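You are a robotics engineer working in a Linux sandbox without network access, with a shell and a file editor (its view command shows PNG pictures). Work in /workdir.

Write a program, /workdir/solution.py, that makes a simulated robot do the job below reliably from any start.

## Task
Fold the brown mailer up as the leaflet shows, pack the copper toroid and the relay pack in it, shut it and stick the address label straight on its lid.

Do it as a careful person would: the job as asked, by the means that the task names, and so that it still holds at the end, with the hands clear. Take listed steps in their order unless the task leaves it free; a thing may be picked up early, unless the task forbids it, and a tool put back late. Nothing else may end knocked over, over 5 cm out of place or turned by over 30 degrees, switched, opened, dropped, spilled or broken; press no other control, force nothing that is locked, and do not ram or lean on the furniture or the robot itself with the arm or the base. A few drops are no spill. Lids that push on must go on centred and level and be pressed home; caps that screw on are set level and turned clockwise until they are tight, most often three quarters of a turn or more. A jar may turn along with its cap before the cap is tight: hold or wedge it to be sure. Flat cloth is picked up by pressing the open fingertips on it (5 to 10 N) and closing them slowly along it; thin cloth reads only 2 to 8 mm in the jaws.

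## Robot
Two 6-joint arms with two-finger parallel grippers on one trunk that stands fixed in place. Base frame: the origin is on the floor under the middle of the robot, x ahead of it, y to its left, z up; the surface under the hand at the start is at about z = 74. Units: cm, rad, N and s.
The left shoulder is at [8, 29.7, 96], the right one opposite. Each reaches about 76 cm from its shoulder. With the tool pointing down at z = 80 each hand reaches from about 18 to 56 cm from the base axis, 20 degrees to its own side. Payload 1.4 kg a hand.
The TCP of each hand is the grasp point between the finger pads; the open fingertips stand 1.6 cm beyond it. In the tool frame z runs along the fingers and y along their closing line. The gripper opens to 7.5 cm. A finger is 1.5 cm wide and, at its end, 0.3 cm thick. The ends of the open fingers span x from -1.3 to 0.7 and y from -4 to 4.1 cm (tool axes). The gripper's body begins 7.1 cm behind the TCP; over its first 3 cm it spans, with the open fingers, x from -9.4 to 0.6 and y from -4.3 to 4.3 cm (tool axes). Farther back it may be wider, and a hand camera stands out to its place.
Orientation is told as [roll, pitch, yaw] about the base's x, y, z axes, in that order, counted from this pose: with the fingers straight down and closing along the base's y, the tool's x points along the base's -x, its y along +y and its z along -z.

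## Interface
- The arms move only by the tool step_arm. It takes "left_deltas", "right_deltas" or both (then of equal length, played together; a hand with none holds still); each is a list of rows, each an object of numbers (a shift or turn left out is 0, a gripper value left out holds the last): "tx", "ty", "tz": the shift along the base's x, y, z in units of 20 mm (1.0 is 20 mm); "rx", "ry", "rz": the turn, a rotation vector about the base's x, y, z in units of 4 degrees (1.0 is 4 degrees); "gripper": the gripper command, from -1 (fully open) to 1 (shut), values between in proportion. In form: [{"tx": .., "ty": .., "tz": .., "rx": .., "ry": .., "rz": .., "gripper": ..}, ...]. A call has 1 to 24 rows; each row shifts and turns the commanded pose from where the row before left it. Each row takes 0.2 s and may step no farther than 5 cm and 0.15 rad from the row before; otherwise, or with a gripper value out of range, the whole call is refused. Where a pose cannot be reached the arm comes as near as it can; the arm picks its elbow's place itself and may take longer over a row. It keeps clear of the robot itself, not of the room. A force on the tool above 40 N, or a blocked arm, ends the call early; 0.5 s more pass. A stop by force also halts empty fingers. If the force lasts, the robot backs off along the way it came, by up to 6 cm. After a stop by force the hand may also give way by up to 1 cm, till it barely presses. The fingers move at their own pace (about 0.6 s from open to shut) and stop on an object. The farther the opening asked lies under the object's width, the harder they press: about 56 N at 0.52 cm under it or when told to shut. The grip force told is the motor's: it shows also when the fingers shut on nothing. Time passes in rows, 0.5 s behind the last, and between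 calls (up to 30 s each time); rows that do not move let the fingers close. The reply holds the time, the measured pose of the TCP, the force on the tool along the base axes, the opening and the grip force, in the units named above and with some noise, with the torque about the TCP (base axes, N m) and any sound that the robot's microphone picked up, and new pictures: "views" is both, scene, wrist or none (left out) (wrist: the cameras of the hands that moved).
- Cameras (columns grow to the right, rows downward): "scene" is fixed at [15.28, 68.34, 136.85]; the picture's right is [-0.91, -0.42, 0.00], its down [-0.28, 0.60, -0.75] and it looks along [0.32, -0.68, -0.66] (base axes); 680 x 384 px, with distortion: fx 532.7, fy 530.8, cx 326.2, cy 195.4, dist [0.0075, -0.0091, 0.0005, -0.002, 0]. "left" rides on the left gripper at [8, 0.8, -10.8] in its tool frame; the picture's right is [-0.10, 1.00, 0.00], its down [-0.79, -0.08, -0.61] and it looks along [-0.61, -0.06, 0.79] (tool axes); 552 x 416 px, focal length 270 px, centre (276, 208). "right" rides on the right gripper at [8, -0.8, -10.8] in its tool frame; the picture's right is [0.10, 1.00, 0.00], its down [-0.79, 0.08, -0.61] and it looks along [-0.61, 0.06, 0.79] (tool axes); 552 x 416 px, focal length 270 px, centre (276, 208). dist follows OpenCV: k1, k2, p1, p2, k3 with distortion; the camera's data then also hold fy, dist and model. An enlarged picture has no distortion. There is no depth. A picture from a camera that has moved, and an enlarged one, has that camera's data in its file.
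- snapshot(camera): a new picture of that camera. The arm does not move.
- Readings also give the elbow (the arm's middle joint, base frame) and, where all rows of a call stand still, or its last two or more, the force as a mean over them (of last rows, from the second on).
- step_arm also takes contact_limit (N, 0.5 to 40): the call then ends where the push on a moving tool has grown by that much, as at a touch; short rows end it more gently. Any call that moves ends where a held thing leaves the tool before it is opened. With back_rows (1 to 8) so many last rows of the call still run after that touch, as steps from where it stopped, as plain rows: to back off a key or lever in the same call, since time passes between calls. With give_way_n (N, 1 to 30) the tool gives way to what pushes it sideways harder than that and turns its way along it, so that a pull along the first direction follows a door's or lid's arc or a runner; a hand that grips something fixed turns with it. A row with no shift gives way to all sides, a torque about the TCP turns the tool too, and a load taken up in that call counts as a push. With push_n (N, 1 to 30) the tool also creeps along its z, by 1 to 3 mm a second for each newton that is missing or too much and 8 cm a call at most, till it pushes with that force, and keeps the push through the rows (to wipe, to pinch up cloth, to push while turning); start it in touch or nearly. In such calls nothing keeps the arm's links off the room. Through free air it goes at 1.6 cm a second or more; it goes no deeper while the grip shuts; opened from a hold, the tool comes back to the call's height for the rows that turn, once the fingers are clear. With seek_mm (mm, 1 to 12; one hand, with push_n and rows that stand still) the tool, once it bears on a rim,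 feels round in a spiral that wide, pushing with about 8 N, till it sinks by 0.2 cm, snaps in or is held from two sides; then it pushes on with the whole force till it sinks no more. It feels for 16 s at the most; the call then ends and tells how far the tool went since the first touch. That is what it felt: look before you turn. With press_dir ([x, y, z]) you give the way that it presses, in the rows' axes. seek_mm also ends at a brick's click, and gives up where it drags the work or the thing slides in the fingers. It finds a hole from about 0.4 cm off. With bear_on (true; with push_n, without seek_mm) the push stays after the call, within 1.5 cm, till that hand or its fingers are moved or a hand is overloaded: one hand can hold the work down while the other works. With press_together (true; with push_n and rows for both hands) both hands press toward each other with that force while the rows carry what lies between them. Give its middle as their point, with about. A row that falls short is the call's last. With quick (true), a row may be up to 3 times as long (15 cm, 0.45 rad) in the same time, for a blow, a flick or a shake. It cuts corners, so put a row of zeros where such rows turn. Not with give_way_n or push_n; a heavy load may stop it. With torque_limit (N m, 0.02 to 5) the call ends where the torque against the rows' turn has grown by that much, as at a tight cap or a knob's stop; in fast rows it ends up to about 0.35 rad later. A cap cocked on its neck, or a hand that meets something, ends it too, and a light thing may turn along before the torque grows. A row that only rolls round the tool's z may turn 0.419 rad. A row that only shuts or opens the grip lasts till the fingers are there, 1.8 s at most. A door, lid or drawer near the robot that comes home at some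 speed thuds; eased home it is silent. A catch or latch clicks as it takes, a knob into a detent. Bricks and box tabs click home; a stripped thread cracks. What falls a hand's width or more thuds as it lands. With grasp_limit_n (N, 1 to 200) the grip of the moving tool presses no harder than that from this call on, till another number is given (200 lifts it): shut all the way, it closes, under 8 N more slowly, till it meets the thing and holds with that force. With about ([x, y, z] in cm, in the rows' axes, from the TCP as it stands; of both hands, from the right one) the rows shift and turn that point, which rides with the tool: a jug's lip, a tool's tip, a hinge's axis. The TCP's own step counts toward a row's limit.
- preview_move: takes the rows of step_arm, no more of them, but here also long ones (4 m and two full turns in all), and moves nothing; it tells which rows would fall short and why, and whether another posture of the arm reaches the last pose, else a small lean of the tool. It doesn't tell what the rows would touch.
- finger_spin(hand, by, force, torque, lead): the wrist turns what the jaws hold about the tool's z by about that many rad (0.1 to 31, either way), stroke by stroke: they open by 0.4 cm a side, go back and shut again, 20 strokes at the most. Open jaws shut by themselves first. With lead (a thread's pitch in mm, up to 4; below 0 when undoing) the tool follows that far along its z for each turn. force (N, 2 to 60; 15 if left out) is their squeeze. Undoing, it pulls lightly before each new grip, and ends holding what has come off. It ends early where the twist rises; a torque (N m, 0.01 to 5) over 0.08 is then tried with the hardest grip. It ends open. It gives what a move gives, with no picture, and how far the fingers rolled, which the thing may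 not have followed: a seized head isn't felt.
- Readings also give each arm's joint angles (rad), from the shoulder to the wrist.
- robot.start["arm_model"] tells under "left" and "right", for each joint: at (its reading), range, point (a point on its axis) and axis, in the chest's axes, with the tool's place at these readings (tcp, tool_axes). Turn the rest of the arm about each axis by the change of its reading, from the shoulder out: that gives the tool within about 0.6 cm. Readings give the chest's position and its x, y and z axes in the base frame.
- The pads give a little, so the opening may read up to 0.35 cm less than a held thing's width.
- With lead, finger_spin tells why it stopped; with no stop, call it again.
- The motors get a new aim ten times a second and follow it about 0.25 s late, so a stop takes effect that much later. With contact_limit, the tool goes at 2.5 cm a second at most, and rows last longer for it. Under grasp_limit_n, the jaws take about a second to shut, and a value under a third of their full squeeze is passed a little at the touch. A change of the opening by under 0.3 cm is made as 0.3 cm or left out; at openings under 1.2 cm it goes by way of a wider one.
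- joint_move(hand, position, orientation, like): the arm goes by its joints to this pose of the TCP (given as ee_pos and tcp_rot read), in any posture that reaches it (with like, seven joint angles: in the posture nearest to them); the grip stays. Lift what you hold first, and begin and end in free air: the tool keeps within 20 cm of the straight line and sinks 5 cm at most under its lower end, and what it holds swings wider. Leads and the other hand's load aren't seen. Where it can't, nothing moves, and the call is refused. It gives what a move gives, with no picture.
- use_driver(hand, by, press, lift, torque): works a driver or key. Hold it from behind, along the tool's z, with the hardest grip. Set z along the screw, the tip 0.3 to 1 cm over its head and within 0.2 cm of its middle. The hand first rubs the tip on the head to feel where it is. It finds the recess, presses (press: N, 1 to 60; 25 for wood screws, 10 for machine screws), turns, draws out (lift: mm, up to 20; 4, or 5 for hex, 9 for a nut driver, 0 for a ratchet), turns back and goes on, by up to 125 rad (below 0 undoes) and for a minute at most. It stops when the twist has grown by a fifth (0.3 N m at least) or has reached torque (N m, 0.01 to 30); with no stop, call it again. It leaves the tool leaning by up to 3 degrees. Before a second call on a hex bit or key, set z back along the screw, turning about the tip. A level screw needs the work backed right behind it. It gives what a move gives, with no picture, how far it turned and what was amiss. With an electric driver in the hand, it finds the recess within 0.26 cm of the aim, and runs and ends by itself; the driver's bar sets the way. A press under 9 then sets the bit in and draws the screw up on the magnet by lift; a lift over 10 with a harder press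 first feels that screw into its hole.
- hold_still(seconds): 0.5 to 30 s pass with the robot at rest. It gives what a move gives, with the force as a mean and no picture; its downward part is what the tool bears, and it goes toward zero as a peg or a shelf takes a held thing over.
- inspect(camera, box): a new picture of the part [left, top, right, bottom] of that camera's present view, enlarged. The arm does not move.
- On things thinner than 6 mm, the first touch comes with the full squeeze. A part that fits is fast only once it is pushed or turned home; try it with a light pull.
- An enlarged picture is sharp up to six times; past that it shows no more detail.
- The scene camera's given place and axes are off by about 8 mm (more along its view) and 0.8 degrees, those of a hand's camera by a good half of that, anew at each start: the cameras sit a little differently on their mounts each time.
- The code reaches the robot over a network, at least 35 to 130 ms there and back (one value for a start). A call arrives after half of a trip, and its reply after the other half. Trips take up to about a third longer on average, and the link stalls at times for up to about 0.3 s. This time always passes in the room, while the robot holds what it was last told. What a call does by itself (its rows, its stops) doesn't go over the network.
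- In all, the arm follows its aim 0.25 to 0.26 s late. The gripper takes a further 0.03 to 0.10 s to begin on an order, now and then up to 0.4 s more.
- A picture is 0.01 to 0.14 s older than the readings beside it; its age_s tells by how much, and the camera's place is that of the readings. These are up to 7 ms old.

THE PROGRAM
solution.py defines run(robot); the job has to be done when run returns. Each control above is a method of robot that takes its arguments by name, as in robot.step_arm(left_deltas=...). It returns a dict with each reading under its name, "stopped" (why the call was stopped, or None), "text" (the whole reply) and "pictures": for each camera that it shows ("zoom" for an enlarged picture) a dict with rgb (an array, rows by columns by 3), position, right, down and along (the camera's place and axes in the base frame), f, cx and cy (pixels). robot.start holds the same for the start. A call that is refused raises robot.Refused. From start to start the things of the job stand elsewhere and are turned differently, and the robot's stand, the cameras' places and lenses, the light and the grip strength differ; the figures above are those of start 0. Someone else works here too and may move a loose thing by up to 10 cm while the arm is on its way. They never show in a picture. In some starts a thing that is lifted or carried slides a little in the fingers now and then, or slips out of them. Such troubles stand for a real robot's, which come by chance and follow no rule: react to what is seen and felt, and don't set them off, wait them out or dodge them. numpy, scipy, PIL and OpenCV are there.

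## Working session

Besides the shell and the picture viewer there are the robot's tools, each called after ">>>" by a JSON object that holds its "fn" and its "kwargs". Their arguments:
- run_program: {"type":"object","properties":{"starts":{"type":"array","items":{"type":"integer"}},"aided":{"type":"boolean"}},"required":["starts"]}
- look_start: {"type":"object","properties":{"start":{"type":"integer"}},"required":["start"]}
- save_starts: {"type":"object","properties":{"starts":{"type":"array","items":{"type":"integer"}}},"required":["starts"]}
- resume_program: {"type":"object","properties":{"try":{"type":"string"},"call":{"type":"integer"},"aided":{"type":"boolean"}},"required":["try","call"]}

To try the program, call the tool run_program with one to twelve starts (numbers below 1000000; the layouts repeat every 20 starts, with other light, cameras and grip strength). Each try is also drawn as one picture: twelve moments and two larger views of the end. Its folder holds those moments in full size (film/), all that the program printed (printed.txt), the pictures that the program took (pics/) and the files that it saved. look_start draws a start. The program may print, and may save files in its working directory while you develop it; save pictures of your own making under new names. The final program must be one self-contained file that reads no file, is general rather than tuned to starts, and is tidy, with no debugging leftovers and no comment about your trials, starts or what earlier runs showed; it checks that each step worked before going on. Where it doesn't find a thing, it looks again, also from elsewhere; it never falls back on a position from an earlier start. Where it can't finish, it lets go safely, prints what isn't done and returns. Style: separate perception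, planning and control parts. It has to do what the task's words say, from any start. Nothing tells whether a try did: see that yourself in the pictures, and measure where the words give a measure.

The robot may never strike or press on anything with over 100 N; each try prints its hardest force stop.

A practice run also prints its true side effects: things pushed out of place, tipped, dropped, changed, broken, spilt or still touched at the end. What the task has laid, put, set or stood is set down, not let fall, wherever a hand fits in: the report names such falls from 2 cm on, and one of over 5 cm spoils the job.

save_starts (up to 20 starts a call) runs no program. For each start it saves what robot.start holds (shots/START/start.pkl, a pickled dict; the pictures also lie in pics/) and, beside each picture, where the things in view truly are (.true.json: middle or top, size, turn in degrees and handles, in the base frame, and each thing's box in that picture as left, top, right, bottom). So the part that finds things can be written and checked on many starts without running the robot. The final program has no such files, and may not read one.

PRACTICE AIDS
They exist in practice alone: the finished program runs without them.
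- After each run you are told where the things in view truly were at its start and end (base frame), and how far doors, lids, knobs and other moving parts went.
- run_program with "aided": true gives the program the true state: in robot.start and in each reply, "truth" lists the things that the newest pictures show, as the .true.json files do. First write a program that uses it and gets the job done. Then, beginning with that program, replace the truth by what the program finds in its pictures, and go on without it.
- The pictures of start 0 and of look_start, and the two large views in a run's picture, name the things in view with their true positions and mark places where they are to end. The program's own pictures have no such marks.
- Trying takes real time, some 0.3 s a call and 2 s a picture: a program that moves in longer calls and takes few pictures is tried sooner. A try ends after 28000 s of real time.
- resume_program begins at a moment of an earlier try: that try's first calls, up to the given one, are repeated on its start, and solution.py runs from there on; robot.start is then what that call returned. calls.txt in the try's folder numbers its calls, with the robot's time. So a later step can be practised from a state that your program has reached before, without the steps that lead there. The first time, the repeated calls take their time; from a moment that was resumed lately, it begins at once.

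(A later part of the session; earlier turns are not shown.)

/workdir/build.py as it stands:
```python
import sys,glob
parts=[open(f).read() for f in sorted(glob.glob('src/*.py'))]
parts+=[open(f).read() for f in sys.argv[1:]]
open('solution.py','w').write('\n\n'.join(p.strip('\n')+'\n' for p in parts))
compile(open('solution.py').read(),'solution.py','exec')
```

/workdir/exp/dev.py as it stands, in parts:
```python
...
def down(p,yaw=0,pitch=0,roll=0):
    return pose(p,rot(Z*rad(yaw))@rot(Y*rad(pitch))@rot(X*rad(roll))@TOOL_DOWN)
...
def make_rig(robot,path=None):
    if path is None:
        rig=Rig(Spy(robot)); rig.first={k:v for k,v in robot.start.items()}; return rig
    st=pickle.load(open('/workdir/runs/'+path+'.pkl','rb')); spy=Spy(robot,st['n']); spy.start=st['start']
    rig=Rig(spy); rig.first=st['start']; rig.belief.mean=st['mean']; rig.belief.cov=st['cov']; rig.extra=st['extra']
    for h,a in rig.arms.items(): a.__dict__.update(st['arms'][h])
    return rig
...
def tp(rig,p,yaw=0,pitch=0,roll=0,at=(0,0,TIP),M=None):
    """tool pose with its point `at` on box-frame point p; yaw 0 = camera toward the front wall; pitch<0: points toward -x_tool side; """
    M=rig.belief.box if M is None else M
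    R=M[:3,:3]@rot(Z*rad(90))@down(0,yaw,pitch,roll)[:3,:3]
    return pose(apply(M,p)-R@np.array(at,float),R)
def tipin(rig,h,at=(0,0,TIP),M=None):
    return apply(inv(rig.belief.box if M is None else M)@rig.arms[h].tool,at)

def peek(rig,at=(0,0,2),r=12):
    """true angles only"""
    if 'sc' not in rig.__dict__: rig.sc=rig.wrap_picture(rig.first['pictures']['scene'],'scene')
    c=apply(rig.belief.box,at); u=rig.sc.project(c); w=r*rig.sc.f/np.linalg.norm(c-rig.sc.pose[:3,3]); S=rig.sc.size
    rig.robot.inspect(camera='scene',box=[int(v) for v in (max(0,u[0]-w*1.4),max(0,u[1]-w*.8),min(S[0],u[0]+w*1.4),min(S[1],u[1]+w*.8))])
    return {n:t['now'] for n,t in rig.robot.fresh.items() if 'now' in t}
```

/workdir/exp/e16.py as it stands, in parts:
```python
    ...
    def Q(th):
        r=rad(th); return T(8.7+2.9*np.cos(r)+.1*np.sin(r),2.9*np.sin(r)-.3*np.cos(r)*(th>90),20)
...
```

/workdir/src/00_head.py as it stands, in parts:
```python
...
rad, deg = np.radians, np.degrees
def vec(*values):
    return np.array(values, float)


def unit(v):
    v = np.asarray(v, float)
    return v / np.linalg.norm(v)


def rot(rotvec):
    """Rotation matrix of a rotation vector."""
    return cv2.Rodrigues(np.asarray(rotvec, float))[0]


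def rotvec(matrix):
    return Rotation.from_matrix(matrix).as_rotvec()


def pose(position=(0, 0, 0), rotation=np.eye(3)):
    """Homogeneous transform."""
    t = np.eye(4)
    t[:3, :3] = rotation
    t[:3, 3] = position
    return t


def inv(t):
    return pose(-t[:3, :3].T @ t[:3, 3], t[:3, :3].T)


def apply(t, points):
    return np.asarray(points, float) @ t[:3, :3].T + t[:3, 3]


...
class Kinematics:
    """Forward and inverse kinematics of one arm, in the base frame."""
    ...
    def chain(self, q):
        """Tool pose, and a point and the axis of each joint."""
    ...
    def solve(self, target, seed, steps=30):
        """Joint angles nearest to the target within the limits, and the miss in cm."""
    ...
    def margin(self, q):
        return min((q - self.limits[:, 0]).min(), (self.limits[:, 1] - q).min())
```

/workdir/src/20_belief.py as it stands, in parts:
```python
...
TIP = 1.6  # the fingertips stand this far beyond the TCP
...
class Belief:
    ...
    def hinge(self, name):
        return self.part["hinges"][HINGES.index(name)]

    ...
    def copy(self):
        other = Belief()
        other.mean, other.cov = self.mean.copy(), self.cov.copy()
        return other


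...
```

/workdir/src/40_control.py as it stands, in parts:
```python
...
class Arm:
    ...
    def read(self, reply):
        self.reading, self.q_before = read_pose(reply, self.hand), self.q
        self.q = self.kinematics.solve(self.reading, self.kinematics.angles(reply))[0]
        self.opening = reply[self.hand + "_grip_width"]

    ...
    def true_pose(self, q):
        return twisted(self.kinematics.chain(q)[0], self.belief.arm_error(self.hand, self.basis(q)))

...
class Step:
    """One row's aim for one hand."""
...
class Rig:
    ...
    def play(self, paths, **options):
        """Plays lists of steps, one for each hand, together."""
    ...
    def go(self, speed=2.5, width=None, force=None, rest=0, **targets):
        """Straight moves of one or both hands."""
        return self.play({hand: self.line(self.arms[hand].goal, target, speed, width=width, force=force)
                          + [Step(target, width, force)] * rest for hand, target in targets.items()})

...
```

```bash
cd /workdir
cat > exp/e17.py <<'EOF'
import re
def run(robot):
    rig=make_rig(robot,'011_start14/cal'); rng=np.random.default_rng(1); R=rig.arms['right']; L=rig.arms['left']; data=[]
    def rows(a,ts):
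        out=[];c=a.command
        for t in ts:
            d=(t[:3,3]-c[:3,3])/2; r=deg(rotvec(t[:3,:3]@c[:3,:3].T))/4; out.append(dict(zip(("tx","ty","tz","rx","ry","rz"),map(float,np.r_[d,r])))); c=t
        return out
    def rand(a,s,c):
        while 1:
            t=down(c,-s*rng.uniform(-30,130),0,0); t[:3,:3]=rot(rad([rng.uniform(-45,20)*s,rng.uniform(-45,25),0]))@t[:3,:3]
            q,m=a.kinematics.solve(t,a.q)
            if m<.05 and a.kinematics.margin(q)>.1: return t
    for i in range(14):
        lt=rand(L,1,vec(rng.uniform(28,46),rng.uniform(-4,6),rng.uniform(82,86)))
        rig.go(speed=4,width=0,right=down([34,-32,92],30)); q=L.kinematics.solve(lt,L.q)[0]
        try: rig.go(speed=4,width=0,left=L.true_pose(q))
        except RuntimeError as e: print(e); L.command=L.reading; L.aim=L.q; continue
        for k in range(22):
            rt=rand(R,-1,lt[:3,3]+vec(rng.uniform(-12,10),rng.uniform(-3,3),rng.uniform(-5,5)))
            ts=[pose(rt[:3,3]-Y*d,rt[:3,:3]) for d in np.linspace(28,0,15)]
            r=robot.preview_move(right_deltas=rows(R,ts)); tx=r['text']
            data.append(dict(ql=L.q.copy(),lcmd=L.command.copy(),ts=ts,text=tx))
            if i==0 and k<3: print(tx[:400])
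    pickle.dump(dict(data=data,start=rig.first),open('log.pkl','wb'))
EOF
python3 build.py exp/dev.py exp/e17.py
```

```text
(no output)
```

>>> {"fn": "resume_program", "kwargs": {"try": "011_start14", "call": 32}}

```text
start 14: the program ran to its end; ended at 136 s after 336 calls; force stops 0; side effects: none; picture: runs/027_start14/film.png
truly, at the start (base frame, cm): brown mailer middle [38.2, 2.4, 74.1], turned -85.0 degrees; copper toroid middle [48.5, 26.3, 74.8], turned 20.0 degrees; brown mailer inside top [38.6, 2.4, 74.3], turned -85.0 degrees; relay pack middle [32.5, 27.2, 74.8], turned -124.0 degrees; address label middle [57.9, -29.0, 81.6], turned -109.0 degrees; brown mailer left wall top middle [36.9, 17.1, 74.1], turned to -0.0 degrees (shut 90.0, open 0.0); brown mailer left inner wall middle [36.7, 20.1, 74.1], turned to -0.0 degrees (shut 90.0, open 0.0); brown mailer left outer wall middle [37.2, 14.0, 74.1], turned to -0.0 degrees (shut 90.0, open 0.0); brown mailer right front ear middle [32.0, -8.7, 74.1], turned to -0.0 degrees (shut 90.0, open 0.0); brown mailer left front ear middle [30.2, 12.1, 74.1], turned to -0.0 degrees (shut 90.0, open 0.0); brown mailer front wall middle [31.0, 1.7, 74.1], turned to 0.0 degrees (shut 90.0, open 0.0); brown mailer left back ear middle [44.5, 13.4, 74.1], turned to 0.0 degrees (shut 90.0, open 0.0); brown mailer right outer wall middle [39.3, -9.2, 74.1], turned to -0.0 degrees (shut 90.0, open 0.0); brown mailer right wall top middle [39.5, -12.4, 74.1], turned to -0.0 degrees (shut 90.0, open 0.0); brown mailer right inner wall middle [39.8, -15.4, 74.1], turned to -0.0 degrees (shut 90.0, open 0.0); brown mailer left lid wing middle [51.8, 13.3, 74.1], turned to 0.0 degrees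 (shut 90.0, open 0.0)
truly, at the end (base frame, cm): brown mailer middle [38.2, 2.4, 74.1], turned -85.0 degrees; copper toroid middle [48.5, 26.3, 74.8], turned 20.0 degrees; brown mailer inside top [38.6, 2.4, 74.3], turned -85.0 degrees; relay pack middle [32.5, 27.2, 74.8], turned -124.0 degrees; address label middle [57.9, -29.0, 81.6], turned -109.0 degrees; brown mailer front wall middle [31.0, 1.7, 74.1], turned to 0.0 degrees (shut 90.0, open 0.0); brown mailer left front ear middle [30.2, 12.1, 74.1], turned to -0.0 degrees (shut 90.0, open 0.0); brown mailer left outer wall middle [37.2, 14.0, 74.1], turned to -0.0 degrees (shut 90.0, open 0.0); brown mailer right front ear middle [32.0, -8.7, 74.1], turned to -0.0 degrees (shut 90.0, open 0.0); brown mailer back wall middle [45.6, 3.0, 74.1], turned to -0.0 degrees (shut 90.0, open 0.0); brown mailer left wall top middle [36.9, 17.1, 74.1], turned to -0.0 degrees (shut 90.0, open 0.0); brown mailer right outer wall middle [39.3, -9.2, 74.1], turned to -0.0 degrees (shut 90.0, open 0.0); brown mailer left back ear middle [44.5, 13.4, 74.1], turned to 0.0 degrees (shut 90.0, open 0.0); brown mailer left inner wall middle [36.7, 20.1, 74.1], turned to -0.0 degrees (shut 90.0, open 0.0); brown mailer right wall top middle [39.5, -12.4, 74.1], turned to -0.0 degrees (shut 90.0, open 0.0); brown mailer right back ear middle [46.3, -7.4, 74.1], turned to 0.0 degrees (shut 90.0, open 0.0)
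truly, parts that move: brown mailer left wall top turns from 90 (shut) to 0 (open) degrees: -0 at the start, -0 to -0 on the way, -0 at the end; brown mailer left inner wall turns from 90 (shut) to 0 (open) degrees: -0 at the start, -0 to -0 on the way, -0 at the end; brown mailer left outer wall turns from 90 (shut) to 0 (open) degrees: -0 at the start, -0 to -0 on the way, -0 at the end; brown mailer right front ear turns from 90 (shut) to 0 (open) degrees: -0 at the start, -0 to -0 on the way, -0 at the end; brown mailer left front ear turns from 90 (shut) to 0 (open) degrees: -0 at the start, -0 to -0 on the way, -0 at the end; brown mailer front wall turns from 90 (shut) to 0 (open) degrees: 0 at the start, 0 to 0 on the way, 0 at the end; brown mailer left back ear turns from 90 (shut) to 0 (open) degrees: 0 at the start, 0 to 0 on the way, 0 at the end; brown mailer right outer wall turns from 90 (shut) to 0 (open) degrees: -0 at the start, -0 to -0 on the way, -0 at the end
right hand would fall short: row 14, 15 (row 14: the arm would meet the other arm; short by 0.5 cm and 0.0 rad; no clear posture reaches the last pose from here; it does with the tool turned by [0.489, 0.175, 0.052] rad about the base axes)
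right hand would fall short: row 12, 13, 14, 15 (row 12: the arm would meet the other arm; short by 0.6 cm and 0.0 rad; no clear posture reaches the last pose from here; it does with the tool turned by [0.332, 0.244, 0.314] rad about the base axes)
right hand would fall short: row 15 (row 15: the arm would meet the other arm; short by 1.7 cm and 0.0 rad; no clear posture reaches the last pose from here; it does with the tool turned by [0.14, 0.227, 0.0] rad about the base axes)
```

```bash
cd /workdir && cat > an2.py <<'EOF'
import pickle,glob,re
for f in sorted(glob.glob('src/*.py')): exec(open(f).read())
np.set_printoptions(precision=2,suppress=True,linewidth=200)
d=pickle.load(open('runs/027_start14/log.pkl','rb')); KR=Kinematics(d['start'],'right'); KL=Kinematics(d['start'],'left')
S=[];import collections; C=collections.Counter()
for e in d['data']:
    m=re.search(r'\(row (\d+): ([^;]*); short by ([\d.]+) cm and ([\d.]+)',e['text'])
    C[m.group(2) if m else e['text'][:40]]+=1
    q=KR.rest
    if m and 'other arm' in m.group(2) and int(m.group(1))>1 and float(m.group(4))<.03:
        t=e['ts'][int(m.group(1))-1].copy(); t[1,3]-=float(m.group(3)); q,ms=KR.solve(t,q,80); S.append((KL.solve(e['lcmd'],e['ql'])[0],q,1))
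    elif not m:
        q,ms=KR.solve(e['ts'][-1],q,80); S.append((KL.solve(e['lcmd'],e['ql'])[0],q,0))
print(C); pickle.dump((S,d['start']),open('coll.pkl','wb'))
def segs(K,q):
    t,p,ax=K.chain(q); return {'upper':(p[1],p[2]),'fore':(p[2],p[3]),'w1':(p[3],p[4]),'w2':(p[4],p[5]),'motor':(p[5],apply(t,[-4.4,0,-8])),'fing':(apply(t,[-4.4,0,-8]),t[:3,3]),'cam':(apply(t,[8,0,-11]),apply(t,[8,0,-11.1]))}
def sd(a,b):
    s=np.linspace(0,1,25)[:,None]; A=a[0]+s*(a[1]-a[0]);B=b[0]+s*(b[1]-b[0]); return np.linalg.norm(A[:,None]-B[None],axis=2).min()
names=None;D=[]
for ql,qr,hit in S:
    A=segs(KL,ql);B=segs(KR,qr); names=[(a,b) for a in A for b in B]; D.append([sd(A[a],B[b]) for a,b in names])
D=np.array(D); hit=np.array([s[2] for s in S])>0; n=7
print(list(A)); print(D.min(0).reshape(n,n)); print(np.percentile(D[hit],5,axis=0).reshape(n,n))
t,p,ax=KR.chain(KR.rest); print(apply(inv(t),p))
EOF
python3 an2.py
```

```text
Counter({'the arm would meet the other arm': 196, 'every row is in reach': 89, 'joint 6 at its end (1 is at the shoulder)': 11, "the arm would meet the robot's body": 10, 'joint 3 at its end (1 is at the shoulder)': 1, 'joint 4, 6 at its end (1 is at the shoulder)': 1})
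['upper', 'fore', 'w1', 'w2', 'motor', 'fing', 'cam']
[[29.07 12.17 12.17 14.14 18.26 21.97 26.78]
 [11.68  5.61  5.61  9.54 12.7  12.81 11.88]
 [11.62  7.82  8.69  8.55  7.99  8.25  4.42]
 [13.67 10.22  8.34  8.14  7.11  7.05  3.27]
 [18.67 11.2   8.11  6.84  4.19  3.28  2.44]
 [23.14 11.2   8.45  6.84  3.52  0.19  2.75]
 [21.89  8.85  5.43  3.78  2.12  2.13  3.79]]
[[38.19 28.51 27.92 28.94 31.47 32.98 32.92]
 [27.9  13.5  10.8  10.89 13.98 15.48 15.63]
 [26.84 11.24  9.02  8.88  9.15  9.61 10.87]
 [27.27 11.26  8.69  8.69  8.27  8.23  8.54]
 [31.06 14.34  8.95  8.32  6.27  5.75  7.42]
 [32.85 15.06  9.41  8.21  5.55  3.64  7.04]
 [28.92 13.27  8.62  7.41  6.56  6.5   9.31]]
[[ 21.34 -24.13   3.3 ]
 [ 19.84 -22.78  -0.78]
 [ 13.68 -17.49 -25.9 ]
 [ -4.49  -0.09 -24.03]
 [ -7.26   2.73 -16.63]
 [ -4.41  -0.   -13.1 ]]
```

```bash
cd /workdir && cat > an3.py <<'EOF'
import pickle,glob,re
for f in sorted(glob.glob('src/*.py')): exec(open(f).read())
np.set_printoptions(precision=2,suppress=True,linewidth=200)
S,start=pickle.load(open('coll.pkl','rb')); KR=Kinematics(start,'right'); KL=Kinematics(start,'left')
def frames(K,q):
    t,p,ax=K.chain(q); c=apply(t,[-4.4,0,-16.6])
    f=unit(p[3]-p[2]); n=np.cross(ax[3],f); w=unit(c-p[3]); o=unit(p[4]-c)
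    return t,p,ax,c,f,n,w,o
def spheres(F,x):
    t,p,ax,c,f,n,w,o=F; P=[];R=[]
    def cap(a,b,r,k):
        for s in np.linspace(0,1,k): P.append(a+s*(b-a)); R.append(r)
    cap(p[3]-20*f+x[0]*n,p[3]-3*f+x[1]*n,x[2],8)
    cap(p[3]-x[3]*ax[3],p[3]+x[3]*ax[3],x[4],3)
    cap(p[3]+x[5]*o+2*w,c+x[6]*o,x[7],3)
    cap(c-x[8]*o,c+x[9]*o,x[10],3)
    cap(apply(t,[-4.4,0,-16]),apply(t,[-4.4,0,-10]),x[11],4)
    for xx in np.linspace(-4.4-x[12],-4.4+x[13],4): cap(apply(t,[xx,-x[14],x[16]]),apply(t,[xx,x[14],x[16]]),x[15],4)
    cap(apply(t,[x[17],0,-6]),apply(t,[0,0,1]),x[18],5); cap(apply(t,[x[19],0,-6]),apply(t,[0,0,1]),x[18],6)
    cap(apply(t,[3,0,-11.7]),apply(t,[8.7,0,-11.7]),x[20],3)
    return np.array(P),np.array(R)
x0=vec(3,0,3.2,1,3.8,3,4,2.5,0.5,2,3.8,3.8,3.5,3.5,3,2.3,-8.7,-.5,1.2,-7,1)
FS=[(frames(KL,a),frames(KR,b)) for a,b,h in S]; hit=np.array([s[2] for s in S])>0
def dist(x,arg=False):
    out=[]
    for A,B in FS:
        P,R=spheres(A,x);Q,T=spheres(B,x); D=np.linalg.norm(P[:,None]-Q[None],axis=2)-R[:,None]-T[None]
        out.append(np.unravel_index(D.argmin(),D.shape) if arg else D.min())
    return np.array(out)
def res(x):
    d=dist(x); return np.r_[np.where(hit,d,np.minimum(d,0)),(x-x0)*.15]
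r=least_squares(res,x0,loss='cauchy',f_scale=.4,max_nfev=25); x=r.x; print(x0);print(x); d=dist(x)
print(np.percentile(d[hit],[0,2,5,10,25,50,75,90,95,98,100])); print(np.sort(d[~hit])[:8])
a=dist(x,True); print([(tuple(int(v) for v in a[i]),round(float(d[i]),1)) for i in np.flatnonzero(hit&(abs(d)>1))])
np.save('collx.npy',x)
EOF
python3 an3.py
```

```text
[ 3.   0.   3.2  1.   3.8  3.   4.   2.5  0.5  2.   3.8  3.8  3.5  3.5  3.   2.3 -8.7 -0.5  1.2 -7.   1. ]
[ 2.19 -0.71  0.58  1.13  4.33  5.18  6.21  3.7   0.89  0.72  3.66  1.38  4.62  2.99  4.15  0.35 -8.13  0.06  0.36 -5.69  0.77]
[-0.85 -0.72 -0.61 -0.46 -0.21  0.03  0.31  0.59  0.74  1.    1.69]
[-0.37 -0.32 -0.27 -0.16 -0.15 -0.14 -0.14 -0.1 ]
[((14, 23), 1.1), ((21, 13), 1.7), ((21, 13), 1.0), ((13, 50), 1.5)]
```

```bash
cd /workdir
cat > exp/e18.py <<'EOF'
def run(robot):
    rig=make_rig(robot,'025_start14/up'); B=rig.belief.box; M=B[:3,:3]; U=M[:,0]; V=-6.8; a=rig.arms['right']; at=(0,.28,TIP)
    T=lambda u,z,l=0:tp(rig,[u,V,z],0,0,l,at=at)
    A=(9,-7,2); G=lambda:peek(rig,A,5).get('right front ear')
    def P(t,f,l):
        r=rad(t); return Step(T(8.7+4.16*np.cos(r),4.16*np.sin(r),l),force=-f*(U*np.cos(r-.4)+Z*np.sin(r-.4)))
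    rig.play({'left':[Step(tp(rig,[-7.3,V,.15],0,0,-25),force=-Z*14)],'right':[P(t,4,-8+(t-60)*.8) for t in range(62,85,4)]}); print(G(),tipin(rig,'right',at))
    rig.go(speed=.4,right=T(9.6,2.7,12)); print(G(),tipin(rig,'right',at))
    def Q(th):
        r=rad(th); return T(8.7+2.9*np.cos(r)+.1*np.sin(r),2.9*np.sin(r)-.3*np.cos(r)*(th>90),12)
    lo=70
    for hi,w in ((110,0),(110,0),(110,10),(110,30),(110,60),(180,0),(180,30)):
        rig.play({'right':[Step(Q(t)) for t in range(lo,hi+1,10)]+[Step(Q(hi))]}); 
        for k in range(0,w,30): rig.robot.hold_still(seconds=min(30,w))
        g=G(); lo=hi-80 if hi<150 else 70
        rig.play({'right':[Step(Q(t)) for t in range(hi,lo-1,-10)][:5]+[Step(Q(lo+10))]+[Step(T(12.5,2.9,12))]}); g1=G(); rig.robot.hold_still(seconds=10); print(hi,w,g,g1,G()); lo=60
    rig.go(right=T(12.5,6,12)); rig.go(right=T(6,6,12)); rig.go(right=T(6,2.9,12))
    for lo in (60,30,0):
        rig.play({'right':[Step(T(8.7+2.9*np.cos(rad(t))-.8*np.sin(rad(t)),2.9*np.sin(rad(t))+.2,12)) for t in range(130,lo-1,-10)]}); g=G()
        rig.play({'right':[Step(T(8.7+2.9*np.cos(rad(t))-.8*np.sin(rad(t)),2.9*np.sin(rad(t))+.2,12)) for t in range(lo,131,10)]}); print('reverse',lo,g,G())
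    rig.robot.hold_still(seconds=10); print(G())
EOF
python3 build.py exp/dev.py exp/e18.py
```

```text
(no output)
```

>>> {"fn": "resume_program", "kwargs": {"try": "025_start14", "call": 77, "aided": true}}

```text
start 14: the program ran to its end; ended at 373 s after 68 calls; force stops 0; side effects: order front is still touched; picture: runs/028_start14/film.png
truly, at the start (base frame, cm): brown mailer middle [38.2, 2.4, 74.1], turned -85.0 degrees; copper toroid middle [48.5, 26.3, 74.8], turned 20.0 degrees; brown mailer inside top [38.6, 2.4, 74.3], turned -85.0 degrees; relay pack middle [32.5, 27.2, 74.8], turned -124.0 degrees; address label middle [57.9, -29.0, 81.6], turned -109.0 degrees; brown mailer left wall top middle [36.9, 17.1, 74.1], turned to -0.0 degrees (shut 90.0, open 0.0); brown mailer left inner wall middle [36.7, 20.1, 74.1], turned to -0.0 degrees (shut 90.0, open 0.0); brown mailer left outer wall middle [37.2, 14.0, 74.1], turned to -0.0 degrees (shut 90.0, open 0.0); brown mailer right front ear middle [32.0, -8.7, 74.1], turned to -0.0 degrees (shut 90.0, open 0.0); brown mailer left front ear middle [30.2, 12.1, 74.1], turned to -0.0 degrees (shut 90.0, open 0.0); brown mailer front wall middle [31.0, 1.7, 74.1], turned to 0.0 degrees (shut 90.0, open 0.0); brown mailer left back ear middle [44.5, 13.4, 74.1], turned to 0.0 degrees (shut 90.0, open 0.0); brown mailer right outer wall middle [39.3, -9.2, 74.1], turned to -0.0 degrees (shut 90.0, open 0.0); brown mailer right wall top middle [39.5, -12.4, 74.1], turned to -0.0 degrees (shut 90.0, open 0.0); brown mailer right inner wall middle [39.8, -15.4, 74.1], turned to -0.0 degrees (shut 90.0, open 0.0); brown mailer left lid wing middle [51.8, 13.3, 74.1], turned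 to 0.0 degrees (shut 90.0, open 0.0)
truly, at the end (base frame, cm): brown mailer middle [38.3, 2.3, 74.2], turned -84.0 degrees; copper toroid middle [48.5, 26.3, 74.8], turned 20.0 degrees; brown mailer inside top [38.7, 2.3, 74.3], turned -84.0 degrees; relay pack middle [32.5, 27.2, 74.8], turned -124.0 degrees; address label middle [57.9, -29.0, 81.6], turned -109.0 degrees; brown mailer left front ear middle [30.1, 12.0, 74.2], turned to 0.1 degrees (shut 90.0, open 0.0); brown mailer right front ear middle [32.2, -8.5, 75.2], turned to 30.8 degrees (shut 90.0, open 0.0); brown mailer front wall middle [31.0, 1.6, 74.1], turned to 0.0 degrees (shut 90.0, open 0.0); brown mailer left outer wall middle [37.2, 13.9, 74.2], turned to 0.0 degrees (shut 90.0, open 0.0); brown mailer right outer wall middle [39.5, -9.3, 74.2], turned to 0.0 degrees (shut 90.0, open 0.0); brown mailer left wall top middle [36.8, 17.0, 74.2], turned to -0.0 degrees (shut 90.0, open 0.0); brown mailer right wall top middle [39.8, -12.4, 74.2], turned to -0.0 degrees (shut 90.0, open 0.0); brown mailer left inner wall middle [36.5, 20.0, 74.2], turned to -0.0 degrees (shut 90.0, open 0.0); brown mailer right inner wall middle [40.1, -15.4, 74.2], turned to -0.0 degrees (shut 90.0, open 0.0); brown mailer left back ear middle [44.4, 13.4, 74.2], turned to 0.0 degrees (shut 90.0, open 0.0); brown mailer right back ear middle [46.5, -7.4, 74.2], turned to -0.0 degrees (shut 90.0, open 0.0)
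truly, parts that move: brown mailer left wall top turns from 90 (shut) to 0 (open) degrees: -0 at the start, -0 to -0 on the way, -0 at the end; brown mailer left inner wall turns from 90 (shut) to 0 (open) degrees: -0 at the start, -0 to -0 on the way, -0 at the end; brown mailer left outer wall turns from 90 (shut) to 0 (open) degrees: -0 at the start, -0 to -0 on the way, 0 at the end; brown mailer right front ear turns from 90 (shut) to 0 (open) degrees: -0 at the start, -0 to 172 on the way, 30.8 at the end; brown mailer left front ear turns from 90 (shut) to 0 (open) degrees: -0 at the start, -0 to 0.1 on the way, 0.1 at the end; brown mailer front wall turns from 90 (shut) to 0 (open) degrees: 0 at the start, 0 to 0 on the way, 0 at the end; brown mailer left back ear turns from 90 (shut) to 0 (open) degrees: 0 at the start, 0 to 0 on the way, 0 at the end; brown mailer right outer wall turns from 90 (shut) to 0 (open) degrees: -0 at the start, -0 to 0.2 on the way, 0 at the end
58.8 [10.79 -6.97  3.54]
44.9 [11.52 -7.02  2.86]
110 0 89.8 44.6 44.6
110 0 98.8 50.1 50.1
110 10 104.3 60.8 60.8
110 30 106.7 62.6 62.5
110 60 108.6 63.8 63.8
180 0 172.0 92.8 92.1
180 30 172.0 104.2 103.6
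reverse 60 59.3 83.8
reverse 30 26.6 58.1
reverse 0 -0.0 30.8
30.8
```

```bash
cd /workdir
cat lay.py; python3 - <<'EOF'
import json,glob
for s in range(20):
    T={}
    for f in glob.glob(f'/workdir/shots/{s}/pics/*.true.json'):
        d=json.load(open(f)); d=d if isinstance(d,list) else d.get('things',d)
        for t in d: T[t['name']]=t
    g=lambda n:(' '.join('%5.1f'%v for v in T[n]['centre'][:2])+' %4d'%T[n]['yaw']) if n in T else '       -        '
    print('%2d'%s,'|'.join(g(n) for n in('brown mailer','copper toroid','relay pack','address label','label feeder')),[n for n in T if 'mailer' not in n and n not in('copper toroid','relay pack','address label','label feeder')])
EOF
```

```text
import pickle,json
for f in ['src/00_head.py','src/10_mailer.py','src/20_belief.py']: exec(open(f).read())
S=3.4; ims=[]
for i in range(20):
    st=pickle.load(open(f'shots/{i}/start.pkl','rb'))
    xs=np.arange(90,0,-1/S); ys=np.arange(55,-62,-1/S); YY,XX=np.meshgrid(ys,xs); W=np.stack([XX,YY,0*XX+74],-1)
    out=np.zeros(XX.shape+(3,),'u1')
    for c in ['left','right','scene']:
        p=Picture(st['pictures'][c],c); im=sample(p.rgb,p.project(W)); ok=im.max(2)>np.where(out.max(2)>90,90,out.max(2))
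        out[ok]=im[ok]
    out=out[...,::-1].copy()
    for x in range(10,90,10): cv2.line(out,(0,int((90-x)*S)),(8,int((90-x)*S)),(0,0,255)); cv2.putText(out,str(x),(9,int((90-x)*S)+4),0,.35,(0,0,255))
    cv2.putText(out,str(i),(360,20),0,.7,(255,0,255),2); ims.append(out)
cv2.imwrite('v/a.jpg',np.vstack([np.hstack(ims[r*5:r*5+5]) for r in range(4)]),[1,88])
 0  30.8   9.6 -117| 30.2  29.4   84| 48.2  26.7  -68| 40.0 -22.6  -54| 44.6 -19.2  -54 []
 1  36.0  -9.8  124| 37.2   8.5 -155| 46.8  29.0   97| 36.9 -48.6  -89|       -         []
 2  45.6   7.0   89| 28.5  27.8  -85| 51.6  34.6  172| 26.8 -36.8  -93|       -         []
 3  33.1  -7.2  -93| 49.9   7.8   71| 60.4  19.8 -178| 42.9 -42.1 -123|       -         []
 4  28.0   1.7  -69| 41.0  26.6 -108| 39.5  42.8   -5| 45.9 -28.7  -71|       -         []
 5  42.9   6.6  -85| 46.2  35.8  150| 58.9  34.9  101| 47.5 -33.1  -98|       -         []
 6  40.5 -18.6 -122| 39.6  15.6 -147| 51.1  12.3   -7| 59.3 -41.1  -88|       -         []
 7  36.9 -14.9   33| 31.6  25.6  -70| 42.2  24.0 -156| 40.9 -35.9 -113|       -         []
 8  38.1  -0.1 -115| 38.3  25.6   46| 59.7  42.0   77| 44.9 -31.8  -81|       -         []
 9  26.3  -1.3  -97| 36.2  23.3 -121| 35.5  34.2   17| 42.4 -36.0  -95|       -         []
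10  25.5 -16.6 -122| 48.3  11.3  145| 24.9   3.9   35| 42.7 -47.8  -89|       -         []
11  21.6   0.2  -94| 52.8  14.5 -104| 43.4  32.5 -103| 43.9 -39.9  -58|       -         []
12  23.6  -9.1  -89| 41.9  17.2 -102| 50.2  12.8   21| 32.5 -43.5 -109|       -         []
13  27.1  -6.3  -87| 36.2  21.5  -39| 49.9   8.3   79| 43.1 -32.5  -77| 48.6 -31.2  -77 []
14  38.2   2.4  -85| 48.5  26.3   20| 32.5  27.2 -124| 57.9 -29.0 -109|       -         []
15  34.5 -11.0  -91| 55.3   6.2  -60| 46.5  23.6   26| 54.0 -36.1  -58|       -         []
16  23.1  -3.7  -99| 50.1  19.9  -89| 45.8  32.9   64| 26.5 -45.5  -69|       -         []
17  32.1   3.0  -99| 60.8  12.6  -39| 38.3  34.7  -48| 38.1 -37.2 -107|       -         []
18  43.3   4.7  -78| 66.2  42.3 -167| 69.3  26.1 -130| 59.8 -31.3  -67|       -         []
19  30.3  -0.6  -69| 32.9  25.7 -103| 41.0  26.3 -147| 34.3 -40.2  -53|       -         []
```

View /workdir/v/m0.jpg

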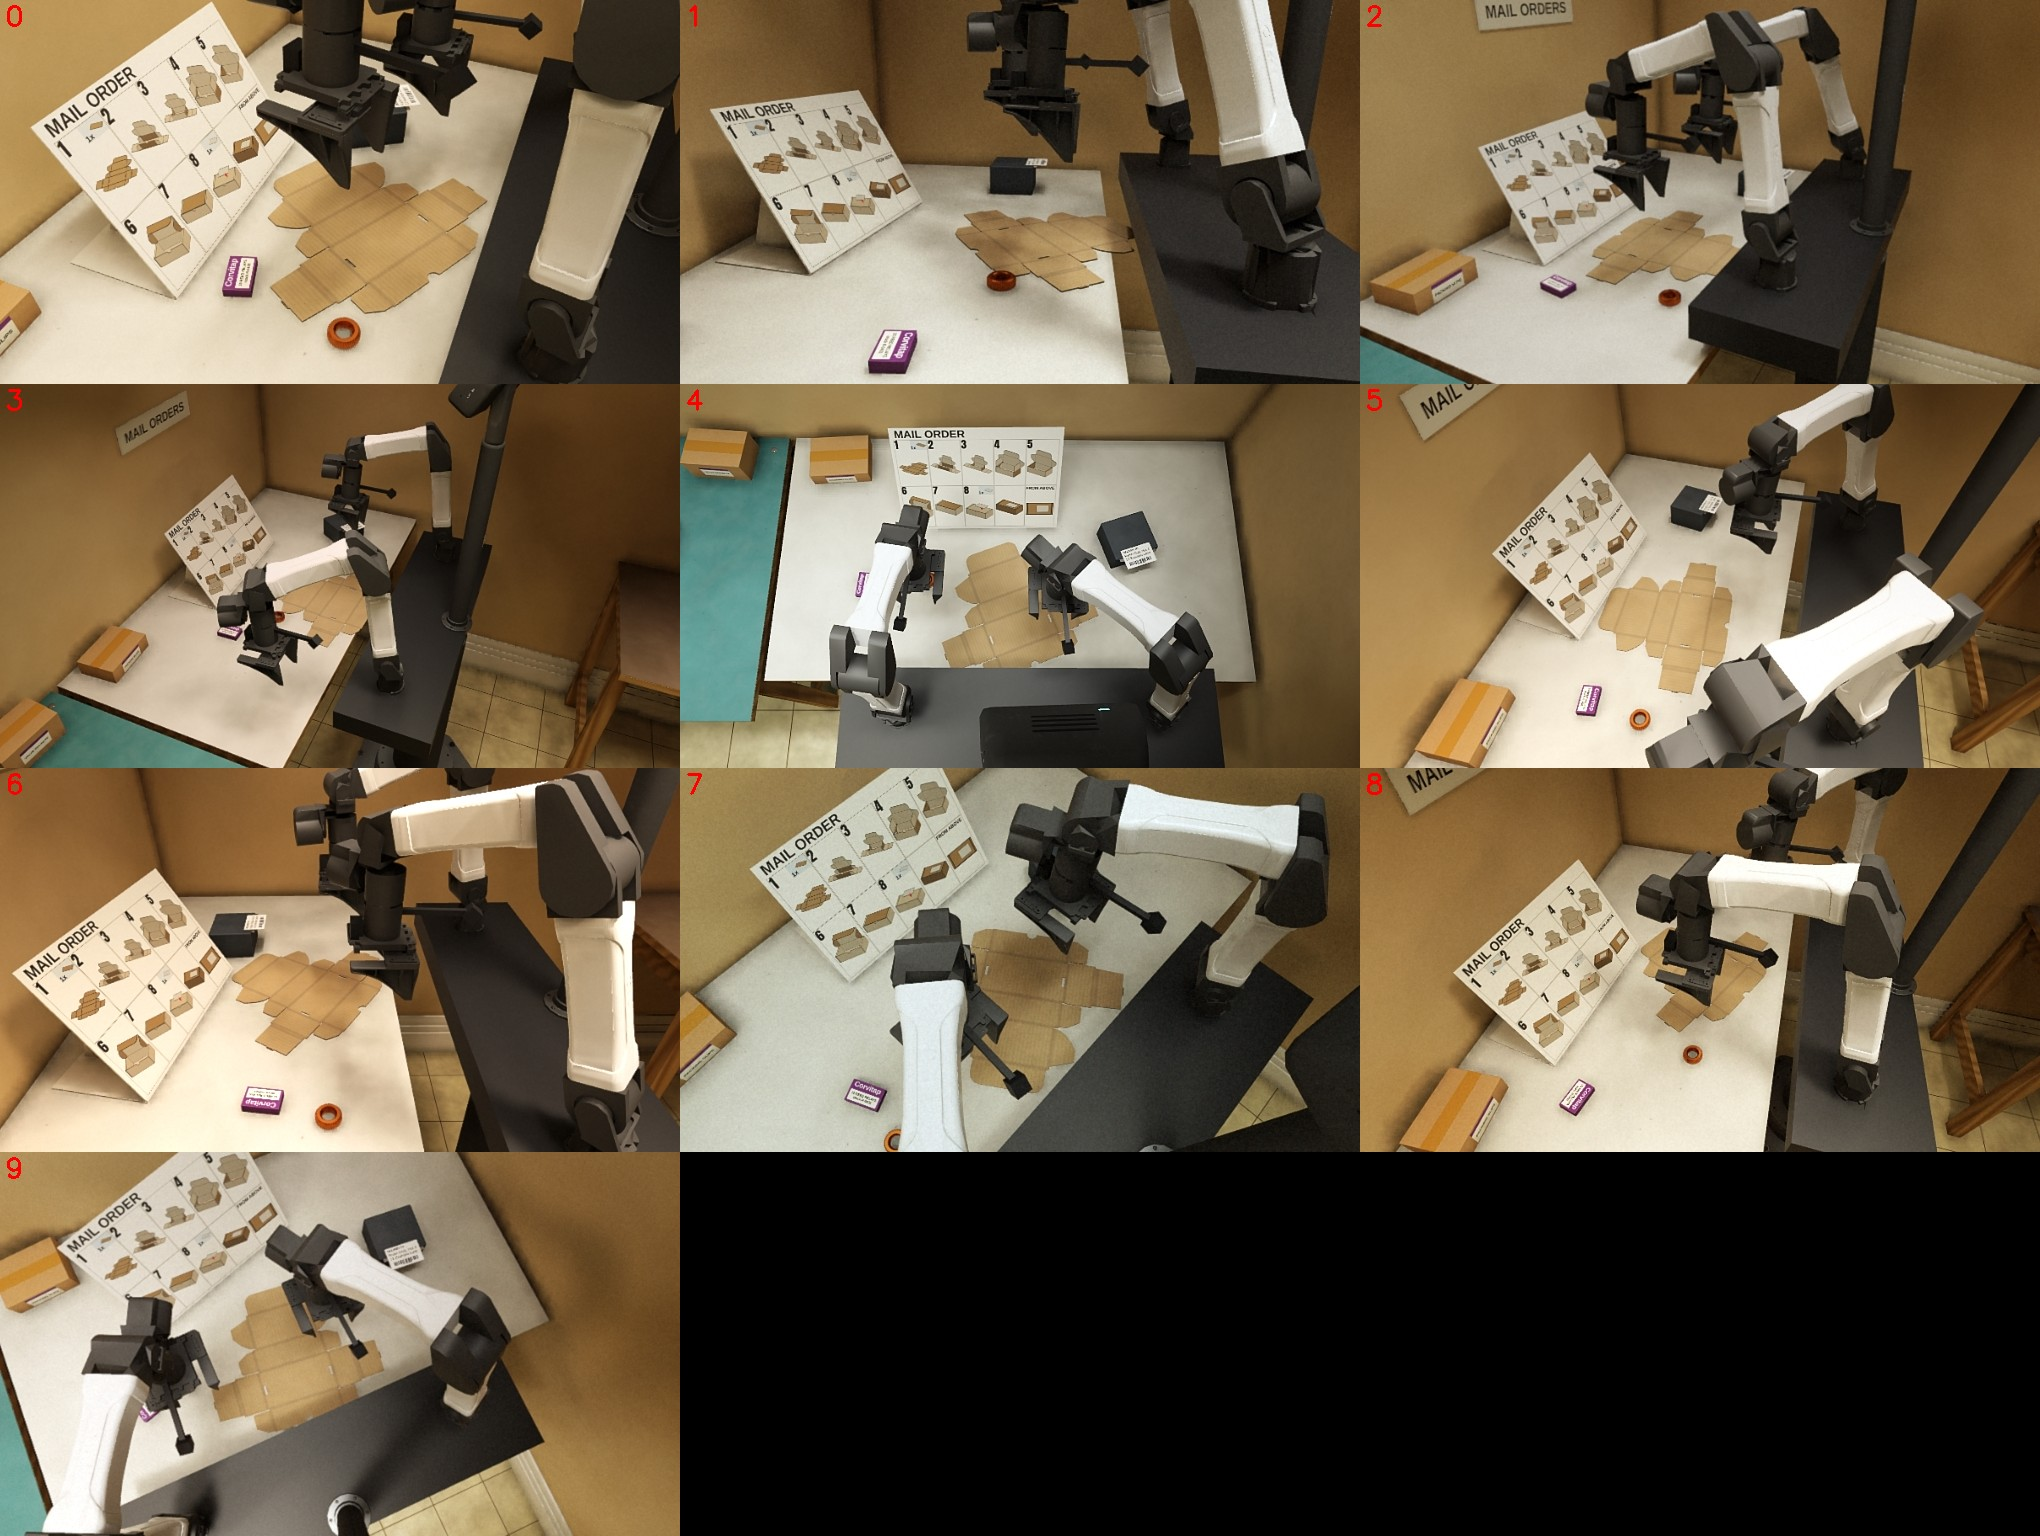

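```bash
cd /workdir && python3 lay.py
```

```text
(no output)
```

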